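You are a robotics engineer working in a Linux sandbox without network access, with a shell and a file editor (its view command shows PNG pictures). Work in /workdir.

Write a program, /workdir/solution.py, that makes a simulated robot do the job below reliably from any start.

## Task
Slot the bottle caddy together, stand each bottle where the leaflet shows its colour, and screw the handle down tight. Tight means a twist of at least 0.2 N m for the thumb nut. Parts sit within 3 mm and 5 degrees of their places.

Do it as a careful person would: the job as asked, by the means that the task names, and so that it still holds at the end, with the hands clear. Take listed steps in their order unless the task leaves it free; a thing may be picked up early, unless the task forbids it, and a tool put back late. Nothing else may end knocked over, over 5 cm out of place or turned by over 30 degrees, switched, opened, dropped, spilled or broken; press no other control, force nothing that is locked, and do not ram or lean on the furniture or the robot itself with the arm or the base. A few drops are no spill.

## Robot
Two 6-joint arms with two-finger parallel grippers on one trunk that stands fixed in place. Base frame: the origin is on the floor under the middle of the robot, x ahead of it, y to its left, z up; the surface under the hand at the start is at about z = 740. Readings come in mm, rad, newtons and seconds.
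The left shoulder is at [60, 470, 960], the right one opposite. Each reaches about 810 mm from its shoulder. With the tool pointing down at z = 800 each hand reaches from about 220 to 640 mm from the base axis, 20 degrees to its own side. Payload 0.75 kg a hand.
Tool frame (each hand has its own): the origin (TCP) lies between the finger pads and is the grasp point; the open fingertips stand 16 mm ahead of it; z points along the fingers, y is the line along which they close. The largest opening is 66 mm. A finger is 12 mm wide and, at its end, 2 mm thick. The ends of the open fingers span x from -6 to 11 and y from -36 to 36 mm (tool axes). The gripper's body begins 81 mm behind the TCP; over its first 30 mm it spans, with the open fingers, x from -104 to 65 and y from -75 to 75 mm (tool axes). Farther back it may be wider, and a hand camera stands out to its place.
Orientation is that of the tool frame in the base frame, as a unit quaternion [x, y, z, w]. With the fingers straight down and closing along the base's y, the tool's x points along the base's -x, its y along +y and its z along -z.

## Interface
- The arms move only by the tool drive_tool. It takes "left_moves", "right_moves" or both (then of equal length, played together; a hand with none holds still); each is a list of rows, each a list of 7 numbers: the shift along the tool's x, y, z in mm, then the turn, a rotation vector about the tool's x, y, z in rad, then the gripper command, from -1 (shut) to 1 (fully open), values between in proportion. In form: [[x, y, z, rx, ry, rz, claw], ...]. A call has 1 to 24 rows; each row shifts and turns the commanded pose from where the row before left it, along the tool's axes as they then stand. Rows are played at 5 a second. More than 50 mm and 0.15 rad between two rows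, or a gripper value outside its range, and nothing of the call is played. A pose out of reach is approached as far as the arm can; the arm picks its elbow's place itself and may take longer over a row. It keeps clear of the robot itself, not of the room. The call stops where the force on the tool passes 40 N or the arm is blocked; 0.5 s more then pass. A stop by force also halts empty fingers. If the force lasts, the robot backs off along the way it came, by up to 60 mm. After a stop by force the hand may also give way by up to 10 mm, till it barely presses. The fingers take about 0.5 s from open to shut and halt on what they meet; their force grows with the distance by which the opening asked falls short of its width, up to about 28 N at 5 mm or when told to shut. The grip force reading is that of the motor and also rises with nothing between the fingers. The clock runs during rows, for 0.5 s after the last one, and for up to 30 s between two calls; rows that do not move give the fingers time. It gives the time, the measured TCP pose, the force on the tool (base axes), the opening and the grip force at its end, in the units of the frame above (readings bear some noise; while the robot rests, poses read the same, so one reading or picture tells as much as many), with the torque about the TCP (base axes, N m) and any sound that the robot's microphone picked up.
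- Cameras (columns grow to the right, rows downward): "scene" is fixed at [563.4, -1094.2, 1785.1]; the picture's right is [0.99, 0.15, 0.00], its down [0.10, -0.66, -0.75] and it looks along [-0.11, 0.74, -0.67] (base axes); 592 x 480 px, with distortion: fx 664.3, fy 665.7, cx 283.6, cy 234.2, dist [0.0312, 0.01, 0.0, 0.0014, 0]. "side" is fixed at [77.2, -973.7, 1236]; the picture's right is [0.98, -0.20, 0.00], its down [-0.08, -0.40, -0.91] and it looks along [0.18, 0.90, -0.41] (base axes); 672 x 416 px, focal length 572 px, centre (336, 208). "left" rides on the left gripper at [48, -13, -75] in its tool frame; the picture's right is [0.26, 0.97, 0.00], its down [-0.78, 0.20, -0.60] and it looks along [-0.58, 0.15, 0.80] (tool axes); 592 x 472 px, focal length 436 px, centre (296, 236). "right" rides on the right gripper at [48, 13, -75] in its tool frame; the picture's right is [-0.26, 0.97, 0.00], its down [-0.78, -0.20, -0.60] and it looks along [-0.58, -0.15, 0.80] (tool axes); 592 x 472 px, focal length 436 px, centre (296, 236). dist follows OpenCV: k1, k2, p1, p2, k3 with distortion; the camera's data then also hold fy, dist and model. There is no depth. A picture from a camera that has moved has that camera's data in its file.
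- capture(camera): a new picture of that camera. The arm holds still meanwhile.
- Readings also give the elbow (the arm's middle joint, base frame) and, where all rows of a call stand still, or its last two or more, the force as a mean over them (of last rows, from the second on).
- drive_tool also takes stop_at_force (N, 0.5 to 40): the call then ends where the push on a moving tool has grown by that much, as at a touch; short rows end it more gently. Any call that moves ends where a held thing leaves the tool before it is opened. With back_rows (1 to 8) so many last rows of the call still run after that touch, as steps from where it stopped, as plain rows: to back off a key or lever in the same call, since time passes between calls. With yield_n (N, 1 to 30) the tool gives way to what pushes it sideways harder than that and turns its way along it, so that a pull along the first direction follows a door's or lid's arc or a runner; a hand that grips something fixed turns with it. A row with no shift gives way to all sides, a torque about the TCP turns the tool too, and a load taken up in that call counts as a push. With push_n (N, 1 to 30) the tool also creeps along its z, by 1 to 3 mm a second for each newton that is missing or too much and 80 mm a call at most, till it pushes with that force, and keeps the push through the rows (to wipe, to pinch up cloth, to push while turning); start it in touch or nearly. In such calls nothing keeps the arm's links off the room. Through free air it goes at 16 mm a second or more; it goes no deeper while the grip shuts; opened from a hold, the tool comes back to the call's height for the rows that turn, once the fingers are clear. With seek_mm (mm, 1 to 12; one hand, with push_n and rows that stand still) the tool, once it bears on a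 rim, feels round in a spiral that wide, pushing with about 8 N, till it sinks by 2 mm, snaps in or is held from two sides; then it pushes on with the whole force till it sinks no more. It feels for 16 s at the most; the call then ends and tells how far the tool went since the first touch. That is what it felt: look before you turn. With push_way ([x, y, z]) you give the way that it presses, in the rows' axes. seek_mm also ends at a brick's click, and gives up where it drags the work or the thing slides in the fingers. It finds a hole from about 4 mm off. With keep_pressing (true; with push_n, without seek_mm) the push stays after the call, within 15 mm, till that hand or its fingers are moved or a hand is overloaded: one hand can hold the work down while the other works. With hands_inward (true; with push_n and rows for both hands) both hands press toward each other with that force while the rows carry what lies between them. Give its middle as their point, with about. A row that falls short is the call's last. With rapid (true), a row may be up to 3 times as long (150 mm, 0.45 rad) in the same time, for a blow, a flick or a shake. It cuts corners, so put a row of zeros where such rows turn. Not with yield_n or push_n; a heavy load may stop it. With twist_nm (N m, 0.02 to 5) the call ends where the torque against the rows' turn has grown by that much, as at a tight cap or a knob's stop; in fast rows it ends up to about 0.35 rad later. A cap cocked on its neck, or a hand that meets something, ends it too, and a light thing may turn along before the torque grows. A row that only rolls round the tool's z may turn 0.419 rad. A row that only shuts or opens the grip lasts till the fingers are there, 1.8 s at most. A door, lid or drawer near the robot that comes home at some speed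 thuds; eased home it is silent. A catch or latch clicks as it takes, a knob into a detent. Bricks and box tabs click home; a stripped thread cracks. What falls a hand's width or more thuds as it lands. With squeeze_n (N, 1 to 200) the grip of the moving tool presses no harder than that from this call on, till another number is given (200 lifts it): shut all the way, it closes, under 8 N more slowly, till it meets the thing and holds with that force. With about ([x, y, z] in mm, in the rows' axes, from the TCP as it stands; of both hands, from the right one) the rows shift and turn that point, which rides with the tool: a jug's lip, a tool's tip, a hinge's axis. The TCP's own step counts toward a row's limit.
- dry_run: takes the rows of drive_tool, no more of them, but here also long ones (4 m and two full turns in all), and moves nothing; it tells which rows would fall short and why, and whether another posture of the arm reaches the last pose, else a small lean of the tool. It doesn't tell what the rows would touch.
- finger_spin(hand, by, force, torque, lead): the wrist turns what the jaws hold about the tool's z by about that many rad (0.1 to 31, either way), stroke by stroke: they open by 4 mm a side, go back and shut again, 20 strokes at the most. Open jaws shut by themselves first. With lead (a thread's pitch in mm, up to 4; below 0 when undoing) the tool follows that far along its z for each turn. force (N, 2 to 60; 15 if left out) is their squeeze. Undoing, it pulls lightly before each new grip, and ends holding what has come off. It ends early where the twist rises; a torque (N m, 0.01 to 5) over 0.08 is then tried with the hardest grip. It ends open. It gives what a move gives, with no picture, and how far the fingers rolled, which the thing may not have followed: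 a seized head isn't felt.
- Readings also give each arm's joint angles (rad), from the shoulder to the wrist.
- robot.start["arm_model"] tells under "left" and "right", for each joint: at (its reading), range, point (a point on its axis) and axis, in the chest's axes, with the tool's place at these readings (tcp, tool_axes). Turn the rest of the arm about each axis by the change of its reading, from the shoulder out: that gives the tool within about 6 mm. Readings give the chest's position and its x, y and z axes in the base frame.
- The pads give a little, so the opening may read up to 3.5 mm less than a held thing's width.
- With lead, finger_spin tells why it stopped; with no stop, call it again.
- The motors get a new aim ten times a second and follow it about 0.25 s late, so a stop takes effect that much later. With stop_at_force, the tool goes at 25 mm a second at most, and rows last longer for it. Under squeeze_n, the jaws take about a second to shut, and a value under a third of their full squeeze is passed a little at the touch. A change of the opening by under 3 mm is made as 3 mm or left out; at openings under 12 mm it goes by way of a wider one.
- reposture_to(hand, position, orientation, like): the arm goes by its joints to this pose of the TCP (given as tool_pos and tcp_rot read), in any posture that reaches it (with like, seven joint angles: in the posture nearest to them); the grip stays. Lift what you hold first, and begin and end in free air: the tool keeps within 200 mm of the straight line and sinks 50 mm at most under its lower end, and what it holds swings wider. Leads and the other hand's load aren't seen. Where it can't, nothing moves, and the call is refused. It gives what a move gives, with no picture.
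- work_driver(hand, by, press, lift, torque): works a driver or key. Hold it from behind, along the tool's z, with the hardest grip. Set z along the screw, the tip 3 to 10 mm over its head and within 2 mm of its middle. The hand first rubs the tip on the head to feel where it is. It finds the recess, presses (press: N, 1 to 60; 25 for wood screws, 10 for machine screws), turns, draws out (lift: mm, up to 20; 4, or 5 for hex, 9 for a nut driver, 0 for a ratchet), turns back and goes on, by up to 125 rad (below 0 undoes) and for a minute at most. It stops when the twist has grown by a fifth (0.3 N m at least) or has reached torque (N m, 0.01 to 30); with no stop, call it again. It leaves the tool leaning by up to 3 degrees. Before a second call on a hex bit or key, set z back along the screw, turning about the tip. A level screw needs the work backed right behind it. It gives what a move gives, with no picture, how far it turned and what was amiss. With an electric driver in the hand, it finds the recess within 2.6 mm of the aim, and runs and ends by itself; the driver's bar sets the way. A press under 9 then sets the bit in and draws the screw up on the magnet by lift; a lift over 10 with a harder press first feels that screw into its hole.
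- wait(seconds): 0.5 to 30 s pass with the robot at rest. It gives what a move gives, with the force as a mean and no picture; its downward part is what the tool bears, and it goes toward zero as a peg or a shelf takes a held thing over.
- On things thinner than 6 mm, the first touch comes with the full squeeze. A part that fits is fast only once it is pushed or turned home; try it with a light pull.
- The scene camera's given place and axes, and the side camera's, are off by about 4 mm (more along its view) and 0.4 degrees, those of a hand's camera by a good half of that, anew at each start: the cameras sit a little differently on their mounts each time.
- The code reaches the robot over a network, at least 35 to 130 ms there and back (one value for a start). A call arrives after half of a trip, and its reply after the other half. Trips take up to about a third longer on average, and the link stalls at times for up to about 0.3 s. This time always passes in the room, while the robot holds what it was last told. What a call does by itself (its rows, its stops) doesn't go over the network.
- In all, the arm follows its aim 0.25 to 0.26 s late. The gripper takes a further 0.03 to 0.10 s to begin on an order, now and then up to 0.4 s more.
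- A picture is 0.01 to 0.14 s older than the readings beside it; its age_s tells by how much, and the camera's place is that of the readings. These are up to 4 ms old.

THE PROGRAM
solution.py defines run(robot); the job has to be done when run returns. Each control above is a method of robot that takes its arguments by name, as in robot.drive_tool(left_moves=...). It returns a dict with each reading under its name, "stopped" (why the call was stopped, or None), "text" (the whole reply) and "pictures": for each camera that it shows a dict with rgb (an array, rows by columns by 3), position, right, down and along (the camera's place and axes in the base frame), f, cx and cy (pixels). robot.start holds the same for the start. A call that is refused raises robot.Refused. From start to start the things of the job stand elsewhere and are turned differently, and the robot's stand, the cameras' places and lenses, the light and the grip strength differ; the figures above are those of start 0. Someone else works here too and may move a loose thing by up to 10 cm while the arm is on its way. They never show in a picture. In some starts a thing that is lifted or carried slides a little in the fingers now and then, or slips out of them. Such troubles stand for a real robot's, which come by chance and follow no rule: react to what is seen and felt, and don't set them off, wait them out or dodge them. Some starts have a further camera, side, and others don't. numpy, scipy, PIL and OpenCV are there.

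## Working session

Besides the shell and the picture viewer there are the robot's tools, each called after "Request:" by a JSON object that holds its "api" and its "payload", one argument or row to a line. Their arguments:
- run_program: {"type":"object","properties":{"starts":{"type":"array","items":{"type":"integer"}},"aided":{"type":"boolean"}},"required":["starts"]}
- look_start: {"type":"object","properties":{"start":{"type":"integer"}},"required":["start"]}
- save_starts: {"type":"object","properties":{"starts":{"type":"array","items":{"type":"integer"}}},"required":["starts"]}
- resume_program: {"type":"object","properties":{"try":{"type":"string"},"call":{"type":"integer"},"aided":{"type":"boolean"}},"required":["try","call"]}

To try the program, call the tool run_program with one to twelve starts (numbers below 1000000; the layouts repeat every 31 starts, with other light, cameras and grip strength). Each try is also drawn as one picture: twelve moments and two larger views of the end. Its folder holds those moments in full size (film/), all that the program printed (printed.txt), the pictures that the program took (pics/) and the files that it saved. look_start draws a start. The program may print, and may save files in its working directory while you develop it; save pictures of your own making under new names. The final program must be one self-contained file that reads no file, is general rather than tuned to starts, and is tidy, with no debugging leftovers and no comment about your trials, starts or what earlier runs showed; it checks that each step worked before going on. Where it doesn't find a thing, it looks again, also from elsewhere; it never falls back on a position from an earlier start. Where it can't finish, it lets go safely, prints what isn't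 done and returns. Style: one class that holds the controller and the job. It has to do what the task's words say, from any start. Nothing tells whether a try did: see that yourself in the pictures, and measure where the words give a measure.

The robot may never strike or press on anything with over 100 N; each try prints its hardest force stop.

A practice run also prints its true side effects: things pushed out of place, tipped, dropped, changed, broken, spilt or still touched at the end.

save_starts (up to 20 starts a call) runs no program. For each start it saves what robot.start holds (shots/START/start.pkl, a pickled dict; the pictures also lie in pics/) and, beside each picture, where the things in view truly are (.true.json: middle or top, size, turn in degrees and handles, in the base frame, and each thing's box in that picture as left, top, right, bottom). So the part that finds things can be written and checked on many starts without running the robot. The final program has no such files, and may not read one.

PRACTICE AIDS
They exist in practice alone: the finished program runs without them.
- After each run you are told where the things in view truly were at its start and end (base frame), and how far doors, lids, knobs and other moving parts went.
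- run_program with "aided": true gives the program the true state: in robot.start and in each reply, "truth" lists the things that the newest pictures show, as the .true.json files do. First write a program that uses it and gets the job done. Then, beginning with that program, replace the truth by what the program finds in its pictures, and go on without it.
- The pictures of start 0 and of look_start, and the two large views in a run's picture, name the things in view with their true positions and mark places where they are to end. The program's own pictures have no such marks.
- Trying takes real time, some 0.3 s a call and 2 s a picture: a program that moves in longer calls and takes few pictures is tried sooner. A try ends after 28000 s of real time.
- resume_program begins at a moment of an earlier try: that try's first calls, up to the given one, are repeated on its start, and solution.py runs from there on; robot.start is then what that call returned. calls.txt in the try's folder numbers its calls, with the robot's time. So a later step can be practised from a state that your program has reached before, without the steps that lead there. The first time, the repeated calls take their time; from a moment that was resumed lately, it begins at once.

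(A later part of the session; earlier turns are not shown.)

```bash
cd /workdir && cat src/c_vision.py src/d_filter.py
```

```text
# ---------------------------------------------------------------- matching shapes to pictures

# Each paint's log(red / green) and log(blue / green) with the table taken as grey, and their spread.
PAINTS = {"wood": (0.30, -0.45, 0.09, 0.18), "brown": (0.60, -0.70, 0.15, 0.25), "green": (-0.60, -0.15, 0.25, 0.13),
          "brass": (0.30, -1.0, 0.13, 0.45), "red": (1.2, -0.1, 0.35, 0.25), "yellow": (0.13, -1.3, 0.09, 0.5),
          "blue": (-0.5, 0.65, 0.3, 0.25), "cider": (-0.9, -1.0, 0.45, 0.45), "bitter": (0.7, -0.3, 0.35, 0.25),
          "ginger": (0.3, -1.1, 0.1, 0.4)}
BINS = 8


def project(view, points):
    return points[..., :2] / np.maximum(points[..., 2:], 1) * view.focal + view.centre


def lookup(image, pixels, *layer):
    """Values at the nearest pixels; the border stands in for all that lies beyond it."""
    rows, columns = image.shape[-2:]
    column = np.clip(pixels[..., 0] + 0.5, 0, columns - 1).astype(int)
    return image[(*layer, np.clip(pixels[..., 1] + 0.5, 0, rows - 1).astype(int), column)]


def finger_mask(view, mount, width):
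    """The pixels that the hand's own fingers cover, and the picture's border."""
    rows, columns = view.size
    grid = np.stack(np.meshgrid(np.arange(2, columns, 4), np.arange(2, rows, 4)), -1)
    rays = np.c_[(grid.reshape(-1, 2) - view.centre) / view.focal, np.ones(grid.size // 2)] * 200
    covered = False
    for side in (-1, 1):
        eye = pose(y=-side * width / 2) @ mount
        covered = covered | hides(finger_shape(side), carry(eye, rays), eye[:3, 3], 0.9)
    mask = cv2.resize(covered.reshape(grid.shape[:2]).astype(np.uint8), (columns, rows), interpolation=cv2.INTER_NEAREST)
    mask[:4] = mask[-4:] = mask[:, :4] = mask[:, -4:] = 1
    return mask > 0


def develop(view, rgb):
    """Adds to a view its tones, colours, and the distance to the nearest edge of each direction."""
    view.tone = cv2.GaussianBlur(np.sqrt(rgb.astype(np.float32) + 4) * 16, (0, 0), 0.7)
    smooth = cv2.GaussianBlur(view.tone, (0, 0), 0.8)
    dx, dy = cv2.Sobel(smooth, -1, 1, 0) / 8, cv2.Sobel(smooth, -1, 0, 1) / 8
    xx, yy, xy = (dx * dx).sum(2), (dy * dy).sum(2), (dx * dy).sum(2)
    angle, strength = np.arctan2(2 * xy, xx - yy) / 2, np.sqrt((xx + yy + np.hypot(xx - yy, 2 * xy)) / 2)
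    view.faint = max(1.2, 2.5 * float(np.median(strength)))
    slopes = [(50 * strength * part(angle)).astype(np.int16) for part in (np.cos, np.sin)]
    edges = cv2.Canny(*slopes, 50 * view.faint, 100 * view.faint, L2gradient=True) > 0
    view.distance = np.array([
        cv2.distanceTransform((~edges | (np.abs(wrap(angle - k * np.pi / BINS, np.pi)) > 0.33)).astype(np.uint8),
                              cv2.DIST_L2, 3) for k in range(BINS)])
    logs = np.log(cv2.GaussianBlur(rgb.astype(np.float32), (0, 0), 1.0) + 4)
    view.chroma, view.light, view.likeness = logs[..., ::2] - logs[..., 1:2], logs[..., 1], {}


def likeness(view, paint):
    """How much each pixel looks like a paint, from 0 to 1."""
    if paint not in view.likeness:
        off = (view.chroma - view.cast - PAINTS[paint][:2]) / PAINTS[paint][2:]
        view.likeness[paint] = np.exp(-0.5 * np.maximum((off * off).sum(2) - 1.5, 0)).astype(np.float32)
    return view.likeness[paint]


def in_sight(view, points, at, blockers):
    """Which points of a thing at a pose (camera frame, as are the blockers') the view can show."""
    points = carry(at, points)
    seen = (points[:, 2] > 20) & ~lookup(view.mask, project(view, points))
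    for shape, other, margin in blockers:
        if seen.any():
            back = inv(other)
            seen[seen] = ~hides(shape, carry(back, points[seen]), back[:3, 3], margin)
    return seen


def edge_samples(view, shape, at, blockers):
    """The visible points of a shape's edges, each with the normal of its plane through the eye."""
    eye = inv(at)[:3, 3]
    points, normals = [shape.points], [unit(np.cross(shape.ways, shape.points - eye))]
    x, y, radius, z, slope = shape.outline.T
    cosine = (radius + slope * (z - eye[2])) / np.hypot(eye[0] - x, eye[1] - y)
    for side in (-1, 1):
        angle = np.arctan2(eye[1] - y, eye[0] - x) + side * np.arccos(np.clip(cosine, -1, 1))
        grazed = np.abs(cosine) < 0.97
        points.append(np.c_[x + radius * np.cos(angle), y + radius * np.sin(angle), z][grazed])
        normals.append(unit(np.c_[np.cos(angle), np.sin(angle), slope])[grazed])
    points, normals = np.vstack(points), np.vstack(normals)
    seen = in_sight(view, points, at, [*blockers, (shape, at, -0.08)])
    return points[seen], normals[seen]


def in_picture(view, points, normals, at):
    """Pixels and picture normals of edge samples, and how a step of the thing moves them along those."""
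    placed, across = carry(at, points), (normals @ at[:3, :3].T)[:, :2]
    gain = view.focal / (np.maximum(placed[:, 2], 1) * (norm(across, axis=1) + 1e-6))
    return project(view, placed), unit(across), np.c_[normals, np.cross(points, normals)] * gain[:, None]


def nearest_edges(view, pixels, across, span):
    """The offset along each normal to the best edge within span, and the trust it deserves."""
    offsets = np.arange(-span - 1, span + 1.1, 0.5)
    profile = 0
    for shift in (-2, 0, 2):
        at = pixels[:, None] + across[:, None] * offsets[:, None] + shift * (across[:, None, ::-1] * [1, -1])
        profile = profile + cv2.remap(view.tone, at.astype(np.float32), None, cv2.INTER_LINEAR,
                                      borderMode=cv2.BORDER_REPLICATE) / 3
    slope, offsets = norm(profile[:, 2:] - profile[:, :-2], axis=2), offsets[1:-1]
    peak = (slope[:, 1:-1] > slope[:, :-2]) & (slope[:, 1:-1] >= slope[:, 2:])
    merit = peak * np.minimum(slope[:, 1:-1], 8 * view.faint) * np.exp(-0.5 * (offsets[1:-1] / (0.6 * span)) ** 2)
    row, best = np.arange(len(pixels)), merit.argmax(1) + 1
    before, top, after = (slope[row, best + k] for k in (-1, 0, 1))
    offset = offsets[best] + 0.5 * np.clip(0.5 * (before - after) / (before - 2 * top + after - 1e-6), -1, 1)
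    return offset, np.clip((top / view.faint - 1) / 1.5, 0, 1) * (merit.max(1) > 0)


def moved_pixels(view, points, at, steps):
    turns = at[:3, :3] @ Rotation.from_rotvec(steps[:, 3:]).as_matrix()
    return project(view, points @ turns.transpose(0, 2, 1) + carry(at, steps[:, :3])[:, None])


def paint_scores(view, paints, at, steps):
    """How well the colours fit after each step: the mean over the paints that are in sight."""
    scores = []
    for name, points in paints:
        pixels = moved_pixels(view, points, at, steps)
        free = ~lookup(view.mask, pixels)
        scores.append(((lookup(likeness(view, name), pixels) * free).sum(1) + 0.3) / (free.sum(1) + 1))
    return np.mean(scores, 0) if scores else np.full(len(steps), 0.6)


def rough_steps(view, points, normals, paints, at, spread, rng):
    """A few steps from the expected pose, as far as its spread allows, that bring it onto edges."""
    some = rng.permutation(len(points))[:140]
    _, across, gain = in_picture(view, points[some], normals[some], at)
    bins = np.round(np.arctan2(across[:, 1], across[:, 0]) * BINS / np.pi).astype(int) % BINS
    root = np.linalg.cholesky(spread)
    power, axes = np.linalg.eigh((gain @ root).T @ (gain @ root) / len(some))
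    power, root = np.maximum(power, 0), root @ axes
    if power.sum() < 0.5:
        return [np.zeros(6)]
    scale = np.clip(np.sqrt(power.max()) / 3, 1.5, 8)
    cloud = rng.normal(size=(int(min(12000, 60 * np.sqrt(1 + 4 * power / scale ** 2).prod())), 6)) * 1.3
    while True:
        steps = cloud @ root.T
        distance = lookup(view.distance, moved_pixels(view, points[some], at, steps), bins)
        score = (np.mean(1 / (1 + (distance / scale) ** 2), 1) + 0.5 * paint_scores(view, paints, at, steps)
                 - 0.004 * (cloud ** 2).sum(1))
        best = []
        for candidate in cloud[np.argsort(-score)[:300]]:
            if len(best) < 12 and all(power @ (candidate - kept) ** 2 > scale ** 2 for kept in best):
                best.append(candidate)
        if scale < 1.1:
            return [root @ candidate for candidate in best[:3]]
        scatter = rng.normal(size=(90, len(best), 6)) * 0.5 / np.sqrt(1 + power / scale ** 2)
        cloud, scale = np.vstack([best, (best + scatter).reshape(-1, 6)]), scale * 0.7


def refine(view, sampler, at, spread, step):
    """Draws a pose onto the edges near it. Gives the step, what the picture says of it, and the fit."""
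    prior = inv(spread)
    for span in (3, 2.5, 2, 2):
        if span != 2.5:
            points, normals = sampler(at @ step_pose(step))
        if len(points) < 12:
            return None
        pixels, across, _ = in_picture(view, points, normals, at @ step_pose(step))
        offset, trust = nearest_edges(view, pixels, across, span)
        found = pixels + across * offset[:, None]
        for _ in range(3):
            pixels, _, gain = in_picture(view, points, normals, at @ step_pose(step))
            miss = ((found - pixels) * across).sum(1)
            weight = trust / (1 + (miss / (0.3 * span)) ** 2)
            information, pull = gain.T @ (gain * weight[:, None]), gain.T @ (weight * miss)
            evidence = pull + information @ step
            step = np.linalg.solve(information + prior, evidence)
    return SimpleNamespace(step=step, information=information, evidence=evidence, fit=weight.mean(), count=len(points),
                           surprise=step @ prior @ step, pixels=pixels, weight=weight)


def match(view, shape, at, spread, blockers, rng, sampler=None):
    """The best match of a shape near a pose in the camera's frame, or None if it is out of sight."""
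    sampler = sampler or (lambda placed: edge_samples(view, shape, placed, blockers))
    spread = spread + np.diag([1e-4] * 3 + [1e-8] * 3)
    points, normals = sampler(at)
    if len(points) < 16:
        return None
    paints = [(name, probes[in_sight(view, probes, at, blockers)]) for name, probes in shape.paints]
    paints = [(name, probes) for name, probes in paints if len(probes) > 2]
    results = [refine(view, sampler, at, spread, step)
               for step in rough_steps(view, points, normals, paints, at, spread, rng)]
    results = [result for result in results if result]
    for result in results:
        result.colour = paint_scores(view, paints, at, result.step[None])[0]
        result.merit = result.fit + 0.5 * result.colour - 0.004 * result.surprise
    return max(results, key=lambda result: result.merit, default=None)


# ---------------------------------------------------------------- the controller

OFFSET_SPREAD = np.array([0.02, 0.025, 0.025, 0.04, 0.04, 0.04])
DRIFT_SPREAD = np.array([0.0015, 0.002, 0.002, 0.003, 0.003, 0.003])
EYE_SPREAD = np.array([2.0, 2.0, 3.5, 0.005, 0.005, 0.005])
MODEL_NOISE = np.diag([0.15] * 3 + [0.0012] * 3) ** 2
ROUND = (*BOTTLE_PAINTS, "nut")


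def on_table(kind, shift, turn):
    """The spread of a thing that stands on the table."""
    return np.array([shift, shift, 0.3, 0.002, 0.002, 0 if kind in ROUND else turn])


class Caddy:
    """Holds the estimate of the scene, the arm control and the job."""

    def __init__(self, robot):
        self.robot, self.reading = robot, robot.start
        self.rng = np.random.default_rng(1)
        self.things, self.arms = [], {}
        self.covariance = np.diag(np.tile(np.r_[OFFSET_SPREAD, DRIFT_SPREAD, EYE_SPREAD], 2) ** 2)
        for index, hand in enumerate(HANDS):
            q = self.joints(hand)
            mount = inv(forward(hand, q)) @ self.camera_reading(robot.start["pictures"][hand])
            self.arms[hand] = SimpleNamespace(
                slot=18 * index, offset=np.zeros(6), drift=np.zeros(6), drift_at=q, mount=mount, eye=mount.copy(),
                cast=None, aim=forward(hand, q), goal=q, lag=np.zeros(6), way=np.zeros(6), claw=1.0, held=None)

    # ------------------------------------------------------------ readings and the filter

    def joints(self, hand):
        """The arm's joint angles as read, from both the joints' and the tool's reading."""
        tool = assemble(Rotation.from_quat(self.reading[f"{hand}_tcp_rot"]).as_matrix(), self.reading[f"{hand}_tool_pos"])
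        q = np.delete(self.reading[f"{hand}_joint angles"], 2) * JOINT_SIGNS[hand]
        weights = np.array([1, 1, 1, 200, 200, 200])
        gain = weights[:, None] * (inv(adjoint(tool)) @ joint_twists(hand, q))
        return q + np.linalg.solve(gain.T @ gain + 300 ** 2 * np.eye(6),
                                   gain.T @ (weights * step_between(forward(hand, q), tool)))

    def width(self, hand):
        return self.reading[f"{hand}_width"]

    @staticmethod
    def camera_reading(picture):
        axes = np.array([picture["right"], picture["down"], picture["along"]]).T
        return assemble(Rotation.from_matrix(axes).as_matrix(), picture["position"])

    def error(self, hand, q):
        """True less read joint angles: a lasting offset, and a drift that holds only near the last look."""
        arm = self.arms[hand]
        return arm.offset + arm.drift * self.kinship(hand, q)

    def kinship(self, hand, q):
        return np.exp(-norm((q - self.arms[hand].drift_at) * [1, 1, 1, 0.7, 0.7, 0.3]) / 0.8)

    def true_joints(self, hand, q=None):
        q = self.joints(hand) if q is None else q
        return q + self.error(hand, q)

    def tool(self, hand):
        return forward(hand, self.true_joints(hand))

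    def where(self, thing):
        if thing.parent is None:
            return thing.local
        return (self.tool(thing.parent) if thing.parent in HANDS else self.where(thing.parent)) @ thing.local

    def sway(self, thing, q=None):
        """How the state's errors move a thing, or a hand at the reading q: a twist for each."""
        if thing in HANDS:
            gain, slot = np.zeros((6, len(self.covariance))), self.arms[thing].slot
            gain[:, slot:slot + 12] = np.tile(joint_twists(thing, self.true_joints(thing, q)), 2)
            return gain
        gain = np.zeros((6, len(self.covariance))) if thing.parent is None else self.sway(thing.parent)
        gain[:, thing.slot:thing.slot + 6] = adjoint(self.where(thing))
        return gain

    def drift_to(self, hand, q):
        arm, keep = self.arms[hand], self.kinship(hand, q)
        part = slice(arm.slot + 6, arm.slot + 12)
        self.covariance[part] *= keep
        self.covariance[:, part] *= keep
        self.covariance[part, part] += np.diag((1 - keep ** 2) * DRIFT_SPREAD ** 2)
        arm.drift, arm.drift_at = arm.drift * keep, q

    def add(self, kind, local, spread, parent=None):
        thing = SimpleNamespace(kind=kind, shape=shape_of(kind), slot=len(self.covariance), fitted=False, misses=0)
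        self.covariance = np.pad(self.covariance, (0, 6))
        self.things.append(thing)
        self.anchor(thing, parent, local, spread)
        return thing

    def anchor(self, thing, parent, local, spread):
        """Sets what a thing rests on or is held by, its pose there, and how unsure that is."""
        thing.parent, thing.local = parent, local
        part = slice(thing.slot, thing.slot + 6)
        self.covariance[part] = self.covariance[:, part] = 0
        self.loosen(thing, spread)

    def loosen(self, thing, spread):
        part = slice(thing.slot, thing.slot + 6)
        self.covariance[part, part] += np.diag(np.square(spread))

    def absorb(self, gain, result, noise=MODEL_NOISE):
        """Updates the filter with a match whose step depends on the state through gain."""
        soften = inv(np.eye(6) + result.information @ noise)
        information, evidence = soften @ result.information, soften @ result.evidence
        reach = self.covariance @ gain.T
        kalman = reach @ inv(np.eye(6) + information @ gain @ reach)
        change = kalman @ evidence
        self.covariance -= kalman @ information @ reach.T
        self.covariance = (self.covariance + self.covariance.T) / 2
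        for arm in self.arms.values():
            offset, drift, eye = change[arm.slot:arm.slot + 18].reshape(3, 6)
            arm.offset, arm.drift, arm.eye = arm.offset + offset, arm.drift + drift, arm.eye @ step_pose(eye)
        for thing in self.things:
            thing.local = thing.local @ step_pose(change[thing.slot:thing.slot + 6])

    # ------------------------------------------------------------ looking

    def blank_view(self, hand, q):
        picture = self.robot.start["pictures"][hand]
        view = SimpleNamespace(hand=hand, q=q, size=picture["rgb"].shape[:2], focal=picture["f"],
                               centre=np.array([picture["cx"], picture["cy"]]) - 0.5, width=self.width(hand))
        view.mask = finger_mask(view, self.arms[hand].eye, view.width)
        view.parts = arm_parts(OTHER[hand], self.true_joints(OTHER[hand]), self.width(OTHER[hand]))
        return view

    def snap(self, hand):
        arm = self.arms[hand]
        picture = self.robot.capture(camera=hand)["pictures"][hand]
        view = self.blank_view(hand, inverse(hand, self.camera_reading(picture) @ inv(arm.mount)))
        develop(view, picture["rgb"])
        if arm.cast is None:
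            grey = view.chroma[~view.mask & (view.light > np.log(50)) & (view.light < np.log(220))]
            arm.cast = np.zeros(2)
            for radius in (0.3, 0.15, 0.08, 0.05):
                arm.cast = np.median(grey[norm(grey - arm.cast, axis=1) < radius], 0)
        view.cast = arm.cast
        return view

    def camera(self, view):
        return forward(view.hand, self.true_joints(view.hand, view.q)) @ self.arms[view.hand].eye

    def blockers(self, view, but=()):
        back = inv(self.camera(view))
        return ([(shape, back @ at, 2.0) for shape, at in view.parts]
                + [(thing.shape, back @ self.where(thing), 0.0) for thing in self.things
                   if not any(thing is spared for spared in but)])

    def sight(self, view, at, sway):
        """How the state's errors show as a step of a thing at a pose, as the view's camera sees it."""
        camera, slot = self.sway(view.hand, view.q), self.arms[view.hand].slot
        camera[:, slot + 12:slot + 18] = adjoint(self.camera(view))
        return inv(adjoint(at)) @ (sway - camera)

    def compare(self, view, thing):
        """Matches a thing where the filter expects it, and leaves the filter as it is."""
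        self.drift_to(view.hand, view.q)
        if thing.parent == OTHER[view.hand]:
            self.drift_to(thing.parent, self.joints(thing.parent))
        at = self.where(thing)
        sway = self.sway(thing)
        if thing.parent == view.hand:
            at = forward(view.hand, self.true_joints(view.hand, view.q)) @ thing.local
            sway = self.sway(view.hand, view.q)
            sway[:, thing.slot:thing.slot + 6] = adjoint(at)
        gain = self.sight(view, at, sway)
        result = match(view, thing.shape, inv(self.camera(view)) @ at, gain @ self.covariance @ gain.T,
                       self.blockers(view, [thing]), self.rng)
        if result:
            result.gain = gain
        return result

    def see_fingers(self, view):
        """Finds how the camera really sits on the hand from the edges of both fingers."""
        arm = self.arms[view.hand]
        points = np.vstack([finger_shape(side).marks + [0, side * view.width / 2, 0] for side in (-1, 1)])
        ways = np.vstack([finger_shape(side).mark_ways for side in (-1, 1)])

        def sampler(at):
            inside = (np.abs(project(view, carry(at, points)) - view.centre) < view.centre - 6).all(1)
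            return points[inside], unit(np.cross(ways, points - inv(at)[:3, 3]))[inside]
        gain = np.zeros((6, len(self.covariance)))
        gain[:, arm.slot + 12:arm.slot + 18] = -adjoint(arm.eye)
        result = match(view, finger_shape(1), inv(arm.eye), gain @ self.covariance @ gain.T, [], self.rng, sampler)
        if result and result.fit > 0.55:
            self.absorb(gain, result, np.diag([0.4, 0.15, 0.3, 0.002, 0.002, 0.002]) ** 2)
            view.mask = finger_mask(view, arm.eye, view.width)
        return result
```

```bash
cd /workdir && cat dev/off.py dev/base0.py dev/p6.py dev/t2.py dev/rect.py dev/lay.py dev/sheet.py; ls view | head -80; cat shots/0/pics/000_scene.true.json | head -60
```

```text
"""offline helpers: replay logged pictures through the filter"""
import pickle,sys,time,os
src=''.join(open('/workdir/src/'+f).read() for f in sorted(os.listdir('/workdir/src')) if f.endswith('.py'))
exec(compile(src,'core','exec'),globals())
np.set_printoptions(precision=2,suppress=True,linewidth=180)
TRUTH=pickle.load(open('/workdir/dev/truth.pkl','rb'))
class Replay:
    Refused=RuntimeError
    def __init__(s,start): s.start=pickle.load(open(f'/workdir/shots/{start}/start.pkl','rb'))
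    def capture(s,camera): return {'pictures':{camera:s.pic}}
def load(c,l):
    c.reading=l['r'];c.robot.pic=l['pic'];v=c.snap(l['cam']);v.rgb=l['pic']['rgb'];return v
def kind_of(n):
    for k in('frame','stand','middle','side','cross','cider','bitter','ginger','handle','nut'):
        if k in n: return k
def seed(c,things,sd=1.):
    for t in things:
        k=kind_of(t['name'])
        if k and t['centre'][1]>-600:
            z=748 if k in('middle','side','cross') else 740
            c.add(k,pose(*t['centre'][:2],z,t['yaw']*DEG*(k not in ROUND)),on_table(k,sd,.01)+([0,0,0,.03,0,0] if z==748 else 0))
def draw(v,results,sc=1,mask=False):
    im=cv2.resize(v.rgb[:,:,::-1].copy(),None,fx=sc,fy=sc,interpolation=cv2.INTER_CUBIC)
    if mask:
        m=cv2.resize(v.mask.astype(np.uint8),None,fx=sc,fy=sc,interpolation=0);im[cv2.morphologyEx(m,cv2.MORPH_GRADIENT,np.ones((2,2)))>0]=(255,0,255)
    for r in results:
        for u,w in zip(r.pixels,r.weight): cv2.circle(im,tuple(((u+.5)*sc).astype(int)),1 if sc>=2 else 0,(0,int(255*w),int(255*(1-w))),-1)
    return cv2.rotate(im,cv2.ROTATE_180)
def sheet(ims,n,name='a'):
    ims=list(ims)
    while len(ims)%n: ims.append(ims[0]*0)
    cv2.imwrite(f'/workdir/view/{name}.png',np.vstack([np.hstack(ims[i:i+n]) for i in range(0,len(ims),n)]))
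import numpy as np, pickle, time
from scipy.spatial.transform import Rotation as Rot
np.set_printoptions(precision=2,suppress=True,linewidth=170)
UP=np.hypot(59.55,300.);DL=np.arctan2(59.55,300.);FO=300.;HA=199.7
def Rz(a): c,s=np.cos(a),np.sin(a); return np.array([[c,-s,0],[s,c,0],[0,0,1.]])
def Ry(a): c,s=np.cos(a),np.sin(a); return np.array([[c,0,s],[0,1.,0],[-s,0,c]])
def Rx(a): c,s=np.cos(a),np.sin(a); return np.array([[1.,0,0],[0,c,-s],[0,s,c]])
def TT(R,p):
    T=np.eye(4);T[:3,:3]=R;T[:3,3]=p;return T
def rv(R): return Rot.from_matrix(R).as_rotvec()
def ex(v): return Rot.from_rotvec(v).as_matrix()
SH={'left':np.array([60,470,960.]),'right':np.array([60,-470,960.])}
def fk(h,q):
    A=Rz(q[0]);a1=q[1]+DL;a2=q[1]+q[2]
    w=A@np.array([UP*np.sin(a1)+FO*np.sin(a2),0,UP*np.cos(a1)+FO*np.cos(a2)])
    R=A@Ry(a2)@Rz(q[3])@Ry(q[4])@Rz(q[5])
    return TT(R,SH[h]+w+HA*R[:,2])
def ik(h,T):
    w=T[:3,3]-HA*T[:3,2]-SH[h]
    c=(w@w-UP**2-FO**2)/(2*UP*FO)
    if c>0.9995: raise ValueError('reach %s %s'%(h,np.linalg.norm(w)))
    b=np.arccos(c);q0=np.arctan2(w[1],w[0])
    a1=np.arctan2(np.hypot(w[0],w[1]),w[2])-np.arctan2(FO*np.sin(b),UP+FO*np.cos(b))
    M=(Rz(q0)@Ry(a1+b)).T@T[:3,:3]
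    return np.array([q0,a1-DL,b+DL,np.arctan2(M[1,2],M[0,2]),np.arccos(M[2,2]),np.arctan2(M[2,1],-M[2,0])])
def down(p,yaw,pitch=0,roll=0):
    return TT(Rz(np.radians(yaw))@Ry(-np.radians(pitch))@Rx(np.radians(roll))@np.diag([-1.,1,-1]),p)
def rpose(r,h): return TT(Rot.from_quat(r[h+'_tcp_rot']).as_matrix(),r[h+'_tool_pos'])
def rq(r,h):
    q=np.array(r[h+'_joint angles'])[[0,1,3,4,5,6]]
    return q*(np.array([-1,1,1,-1,1,-1]) if h=='left' else 1)
class B:
    def __init__(s,robot):
        s.robot=robot;s.r=robot.start
        s.C={h:rpose(s.r,h) for h in SH};s.claw={h:1. for h in SH};s.log=[];s.moves=[]
    def path(s,h,T0,T1,step=40):
        q0,q1=ik(h,T0),ik(h,T1)
        if abs(q1[5])>3.03: raise ValueError('roll')
        ax=np.cross(T0[:3,2],T1[:3,2]);an=np.arctan2(np.linalg.norm(ax),T0[:3,2]@T1[:3,2]);ax=ax/(np.linalg.norm(ax)+1e-12)
        n=int(max(1,np.ceil(np.linalg.norm(T1[:3,3]-T0[:3,3])/step)))
        while True:
            P=[T0]
            for i in range(1,n+1):
                u=i/n
                q=ik(h,TT(ex(ax*an*u)@T0[:3,:3],T0[:3,3]*(1-u)+T1[:3,3]*u));q[5]=q0[5]*(1-u)+q1[5]*u
                P.append(fk(h,q))
            if max(np.linalg.norm(rv(a[:3,:3].T@b[:3,:3])) for a,b in zip(P,P[1:]))<0.145: return P
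            n+=1
    def go(s,h,T,claw=None,step=40,hold=0,**kw):
        if claw is not None: s.claw[h]=claw
        P=s.path(h,s.C[h],T,step)
        rows=[[*map(float,a[:3,:3].T@(b[:3,3]-a[:3,3])),*map(float,rv(a[:3,:3].T@b[:3,:3])),s.claw[h]] for a,b in zip(P,P[1:])]
        rows+=[[0,0,0,0,0,0,s.claw[h]]]*hold
        for i in range(0,len(rows),24):
            s.r=s.robot.drive_tool(**{h+'_moves':rows[i:i+24]},**kw)
        s.C[h]=T
        if s.r['stopped'] or 'out of reach' in s.r['text']: print('!!',s.r['text'].splitlines()[-1]);s.C[h]=rpose(s.r,h)
        s.moves.append((h,T,{k:v for k,v in s.r.items() if k!='pictures'}))
        return s.r
    def grip(s,h,claw,**kw):
        s.claw[h]=claw
        s.r=s.robot.drive_tool(**{h+'_moves':[[0,0,0,0,0,0,claw]]*2},**kw)
        return s.r
    def cap(s,c,tag=''):
        r=s.robot.capture(camera=c)
        s.log.append(dict(cam=c,tag=tag,pic=r['pictures'][c],r={k:v for k,v in s.r.items() if k!='pictures'},C=dict(s.C),truth=r.get('truth')))
    def save(s):
        pickle.dump(s.log,open('log.pkl','wb'));pickle.dump(s.moves,open('moves.pkl','wb'))
def run(robot):
    b=B(robot)
    try: job(b,robot)
    finally: b.save()
def job(b,robot):
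    p=robot.start['pictures']['left'];X=np.linalg.inv(rpose(robot.start,'left'))@TT(np.array([p['right'],p['down'],p['along']]).T,p['position'])
    def at(P,d,yaw,pitch,v=-.12):
        T=down([0,0,0],yaw,pitch);C=T@X;T[:3,3]=np.array(P)-d*(C[:3,2]+v*C[:3,1])-C[:3,3];return T
    def look(P,d,yaw,pitch,tag,via=True,v=-.12):
        T=at(P,d,yaw,pitch,v)
        try:
            ik('left',T)
            if via:
                U=b.C['left'].copy();U[2,3]=max(U[2,3],990);b.go('left',U)
                U=T.copy();U[2,3]=max(U[2,3],990);b.go('left',U)
            b.go('left',T,hold=1);b.cap('left',tag);print(tag,T[:3,3])
        except ValueError as e: print(tag,e)
    b.go('right',down([330,-330,1100],0))
    look((486,37,800),350,-50,0,'frame');look((486,37,800),330,-90,10,'frame');look((426,326,790),300,-42,0,'stand');look((426,326,790),300,48,0,'stand')
    look((426,326,790),280,138,0,'stand');look((483,274,780),230,138,25,'cross');look((370,377,780),230,-42,25,'side');look((426,326,790),280,-132,10,'stand')
    look((570,298,750),330,-10,0,'handle');look((543,190,755),150,-30,-10,'hole');look((597,406,755),150,20,-10,'hole')
    look((259,109,747),140,-90,-10,'nut');look((259,109,747),150,-90,15,'nut')
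    look((228,-113,815),270,-80,30,'bottle');look((228,-113,860),190,-80,35,'bottle');look((302,-194,830),330,-75,30,'bottle')
    look((381,73,915),150,-50,30,'stud');look((381,73,915),140,-50,0,'stud')
    look((740,420,870),470,0,25,'leaflet');look((740,300,820),330,-10,20,'leaflet')
    b.go('left',down([250,300,1050],-60,20))
    for yaw,cl in((140,1),(95,1),(50,1),(5,1),(-40,1),(-40,-1),(50,-1),(140,-1)):
        b.go('right',down([300,-20,1010],yaw),claw=cl,hold=3)
        look((300,-20,1090),340,-75,55,'grip',False)
    b.go('right',down([300,-20,1010],50),claw=1,hold=3);look((300,-20,1150),470,-75,55,'arm',False)
    b.cap('side');b.cap('scene')
from rect import *
L=pickle.load(open('../runs/012_start0/log.pkl','rb'))
c=Caddy(Replay(0));seed(c,TRUTH[0]);V=[];Ms=[]
for k in range(2):
  V=[];Ms=[]
  for i,l in enumerate(L[:18]):
    v=load(c,l);V.append(v)
    if i<3: c.see_fingers(v)
    for t in sorted(c.things,key=lambda t:-t.shape.radius):
        r=c.compare(v,t)
        if r and r.fit>.4 and r.count>50: c.absorb(r.gain,r)
    Ms.append(c.camera(v))
for t in c.things: print(t.kind,c.where(t)[:3,3],round(heading(c.where(t))/DEG,1),round(np.arcsin(c.where(t)[2,1])/DEG,1))
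def th(k,P): return min((t for t in c.things if t.kind==k),key=lambda t:norm(c.where(t)[:2,3]-P))
def face(i,t,xr,yr,sc,**k):
    M=inv(Ms[i])@c.where(t);s=np.sign(inv(M)[1,3]);return rect(V[i],M,[0,3*s,0],[1,0,0],[0,0,1],xr,yr,sc,**k)
def sil(i,t,xr,yr,sc,o=(0,0,0),**k):
    M=inv(Ms[i])@c.where(t);e=inv(M)[:3,3]-o;return rect(V[i],M,o,unit(np.cross(UP,e)),[0,0,1],xr,yr,sc,**k)
ims=[face(5,th('side',(370,377)),(-110,110),(-10,68),5),face(4,th('cross',(483,274)),(-90,30),(-10,68),5,gain=1.3),
 sil(11,th('bitter',(228,-113)),(-35,35),(-25,160),4,gain=1.2),sil(12,th('cider',(302,-194)),(-35,35),(60,160),7),sil(13,th('ginger',(467,-221)),(-35,35),(-20,160),4),
 sil(12,th('nut',(411,-115)),(-20,20),(-10,25),10),sil(10,th('nut',(259,109)),(-20,20),(-15,30),9)]
t=th('nut',(259,109));ims.append(rect(V[9],inv(Ms[9])@c.where(t),[0,0,14],[1,0,0],[0,1,0],(-17,17),(-17,17),10))
t=th('handle',(0,0));ims.append(rect(V[8],inv(Ms[8])@c.where(t),[0,0,15],[1,0,0],[0,1,0],(-130,-95),(-17,17),10))
t=th('frame',(0,0));ims.append(sil(14,t,(-15,15),(155,195),10,o=np.array([-111,0,0])))
pack(ims)
pickle.dump((V,Ms,[(t.kind,c.where(t)) for t in c.things],c.arms),open('t2.pkl','wb'))
from off import *
def rect(v,M,o,ax,ay,xr,yr,sc,grid=5,gain=1.):
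    """plane o+x*ax+y*ay of a thing at M (camera frame)"""
    x=np.arange(xr[0],xr[1],1/sc)+.5/sc;y=np.arange(yr[1],yr[0],-1/sc)-.5/sc;X,Y=np.meshgrid(x,y)
    P=np.array(o)+X[...,None]*np.array(ax)+Y[...,None]*np.array(ay)
    u=project(v,carry(M,P)).astype('f4');im=cv2.remap(v.rgb[:,:,::-1].copy(),u,None,cv2.INTER_CUBIC)
    im=(np.clip((im/255.)**.7*gain,0,1)*255).astype('u1');g=im.copy()
    for a in np.arange(np.ceil(xr[0]/grid)*grid,xr[1],grid):
        p=int((a-xr[0])*sc);cv2.line(g,(p,0),(p,9999),(255,255,0),1)
        if a%(2*grid)==0: cv2.putText(im,f'{a:.0f}',(p+1,10),0,.35,(0,255,255));cv2.putText(g,f'{a:.0f}',(p+1,10),0,.35,(0,255,255))
    for a in np.arange(np.ceil(yr[0]/grid)*grid,yr[1],grid):
        p=int((yr[1]-a)*sc);cv2.line(g,(0,p),(9999,p),(255,255,0),1)
        if a%(2*grid)==0: cv2.putText(im,f'{a:.0f}',(0,p-1),0,.35,(0,255,255));cv2.putText(g,f'{a:.0f}',(0,p-1),0,.35,(0,255,255))
    return cv2.addWeighted(im,.75,g,.25,0)
def pack(ims,W=1800,name='a'):
    rows=[[]]
    for im in ims:
        if sum(i.shape[1]+4 for i in rows[-1])+im.shape[1]>W: rows.append([])
        rows[-1].append(im)
    out=[]
    for r in rows:
        H=max(i.shape[0] for i in r);o=np.zeros((H+4,W,3),'u1');x=0
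        for i in r: o[:i.shape[0],x:x+i.shape[1]]=i;x+=i.shape[1]+4
        out.append(o)
    cv2.imwrite(f'/workdir/view/{name}.png',np.vstack(out))
import cv2,numpy as np,pickle,sys
W=pickle.load(open('dev/truth.pkl','rb'))
sc=0.3
def P(x,y): return (int((750-y)*sc),int((950-x)*sc))
ims=[]
for s in eval(sys.argv[1]):
    st=pickle.load(open(f'shots/{s}/start.pkl','rb'));p=st['pictures']['scene']
    v,u=np.mgrid[0:int(950*sc),0:int(1500*sc)];X=np.stack([950-v/sc,750-u/sc,0*u+740.],-1)-p['position']
    a,b,c=X@p['right'],X@p['down'],X@p['along'];a/=c;b/=c;r2=a*a+b*b;k=p.get('dist',[0]*5);m=1+k[0]*r2+k[1]*r2*r2
    im=cv2.remap(p['rgb'][:,:,::-1],(a*m*p['f']+p['cx']).astype('f4'),(b*m*p.get('fy',p['f'])+p['cy']).astype('f4'),1)
    im=cv2.convertScaleAbs(im,alpha=1.2)
    for t in W[s]:
        x,y,_=t['centre'];a=np.radians(t['yaw']);L,Wd,_=t['size']
        if 'bottle' in t['name'] or 'nut' in t['name']: cv2.circle(im,P(x,y),int(L/2*sc)+1,(255,255,0) if 'nut' in t['name'] else (0,0,255),1)
        else: cv2.polylines(im,[np.array([P(x+i*L/2*np.cos(a)-j*Wd/2*np.sin(a),y+i*L/2*np.sin(a)+j*Wd/2*np.cos(a)) for i,j in((1,1),(1,-1),(-1,-1),(-1,1))])],1,(255,0,255),1)
    for y in(470,-470): cv2.circle(im,P(60,y),int(585*sc),(0,255,0),1)
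    for x in(100,200,300): cv2.line(im,P(x,20),P(x,-20),(255,255,255),1)
    cv2.putText(im,str(s),(5,20),0,0.7,(0,255,255),2);ims.append(im)
while len(ims)%4: ims.append(ims[0]*0)
cv2.imwrite('view/a.png',np.vstack([np.hstack(ims[i:i+4]) for i in range(0,len(ims),4)]))
print({t['name'] for s in W for t in W[s]})
import pickle,cv2,numpy as np,sys
L=pickle.load(open(sys.argv[1]+'/log.pkl','rb'))
idx=eval(sys.argv[2]); n=int(sys.argv[4]) if len(sys.argv)>4 else 3
ims=[]
for i in idx:
    im=L[i]['pic']['rgb'][:,:,::-1].copy()
    if L[i]['cam'] in('left','right'): im=cv2.rotate(im,cv2.ROTATE_180)
    im=cv2.resize(im,(592,472))
    cv2.putText(im,f"{i} {L[i]['tag']}",(5,20),0,0.5,(0,255,255),1); ims.append(im)
while len(ims)%n: ims.append(ims[0]*0)
cv2.imwrite(sys.argv[3],np.vstack([np.hstack(ims[i:i+n]) for i in range(0,len(ims),n)]))
print(len(L))
a.png
b.png
scenes0.png
scenes12.png
scenes24.png
{"time_s": 0.0, "things": [{"name": "caddy frame", "centre": [486.0, 37.0, 834.0], "size": [234.0, 164.0, 188.0], "yaw": -19.0, "tilt": 0, "foot_top_z": [740.0, 928.0], "box": [253, 164, 379, 283]}, {"name": "side board", "centre": [370.0, 377.0, 779.0], "size": [209.0, 6.0, 62.0], "yaw": -132.0, "tilt": 0, "foot_top_z": [748.0, 810.0], "box": [254, 120, 317, 167]}, {"name": "side board", "centre": [398.0, 351.0, 779.0], "size": [209.0, 6.0, 62.0], "yaw": -132.0, "tilt": 0, "foot_top_z": [748.0, 810.0], "box": [263, 126, 326, 174]}, {"name": "middle board", "centre": [426.0, 326.0, 779.0], "size": [209.0, 6.0, 62.0], "yaw": -132.0, "tilt": 0, "foot_top_z": [748.0, 810.0], "box": [273, 132, 336, 176]}, {"name": "cross board", "centre": [455.0, 300.0, 779.0], "size": [164.0, 6.0, 62.0], "yaw": -132.0, "tilt": 0, "foot_top_z": [748.0, 810.0], "box": [289, 142, 340, 185]}, {"name":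 "cross board", "centre": [483.0, 274.0, 779.0], "size": [164.0, 6.0, 62.0], "yaw": -132.0, "tilt": 0, "foot_top_z": [748.0, 810.0], "box": [299, 148, 350, 192]}, {"name": "bitter stubby bottle", "centre": [228.0, -113.0, 812.0], "size": [57.0, 56.0, 145.0], "yaw": 144.0, "tilt": 0, "foot_top_z": [740.0, 885.0], "box": [174, 224, 203, 286]}, {"name": "bitter stubby bottle", "centre": [408.0, -333.0, 812.0], "size": [57.0, 56.0, 145.0], "yaw": 175.0, "tilt": 0, "foot_top_z": [740.0, 885.0], "box": [237, 314, 269, 381]}, {"name": "cider stubby bottle", "centre": [286.0, -319.0, 812.0], "size": [57.0, 56.0, 145.0], "yaw": 32.0, "tilt": 0, "foot_top_z": [740.0, 885.0], "box": [175, 301, 208, 367]}, {"name": "cider stubby bottle", "centre": [302.0, -194.0, 812.0], "size": [57.0, 56.0, 145.0], "yaw": 152.0, "tilt": 0, "foot_top_z": [740.0, 885.0], "box": [199, 255, 229, 318]}, {"name": "ginger stubby bottle", "centre": [467.0, -221.0, 812.0], "size": [57.0, 56.0, 145.0], "yaw": 164.0, "tilt": 0, "foot_top_z": [740.0, 885.0], "box": [279, 274, 308, 338]}, {"name": "ginger stubby bottle", "centre": [271.0, -481.0, 812.0], "size": [57.0, 56.0, 145.0], "yaw": 110.0, "tilt": 0, "foot_top_z": [740.0, 885.0], "box": [140, 373, 180, 442]}, {"name": "handle bar", "centre": [570.0, 298.0, 747.0], "size": [248.0, 24.0, 15.0], "yaw": -104.0, "tilt": 0, "foot_top_z": [740.0, 755.0], "box": [339, 148, 377, 209]}, {"name": "thumb nut", "centre": [411.0, -115.0, 747.0], "size": [26.0, 26.0, 14.0], "yaw": 161.0, "tilt": 0, "foot_top_z": [740.0, 754.0], "box": [267, 279, 279, 290]}, {"name": "thumb nut", "centre": [259.0, 109.0, 747.0], "size": [26.0, 26.0, 14.0], "yaw": 87.0, "tilt": 0, "foot_top_z": [740.0, 754.0], "box": [220, 206, 231, 217]}, {"name": "board stand", "centre": [426.0, 326.0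, 751.0], "size": [140.0, 184.0, 22.0], "yaw": -132.0, "tilt": 0, "foot_top_z": [740.0, 762.0], "box": [284, 147, 348, 196]}]}
```

View /workdir/start0/pics/000_scene.png

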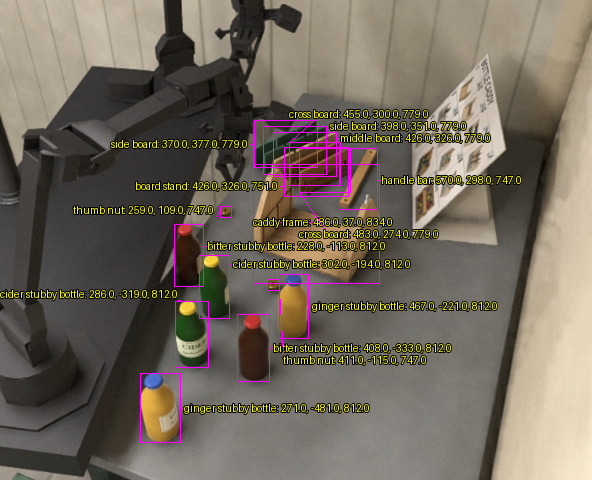

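View /workdir/start0/pics/000_side.png

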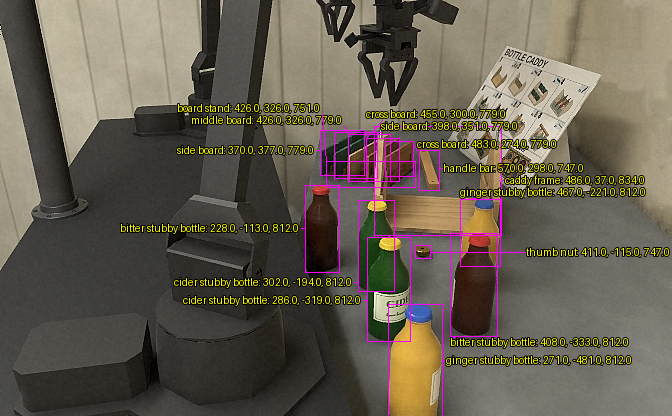

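```bash
cd /workdir && rm -f dev/t1.pkl dev/t2.pkl && python dev/lay.py "range(0,16)" && cp view/a.png view/lay0.png && python dev/lay.py "range(16,31)" && cp view/a.png view/lay1.png && python dev/sheet.py runs/012_start0 "[0,2,11,16,17,18,20,22,26]" view/b.png 3
```

```text
{'cider stubby bottle', 'side board', 'middle board', 'cross board', 'stave', 'caddy frame', 'thumb nut', 'ginger stubby bottle', 'board stand', 'leaflet', 'handle bar', 'bitter stubby bottle'}
{'middle board', 'ginger stubby bottle', 'caddy frame', 'bitter stubby bottle', 'handle bar', 'thumb nut', 'side board', 'board stand', 'cross board', 'leaflet', 'stave', 'cider stubby bottle'}
29
```

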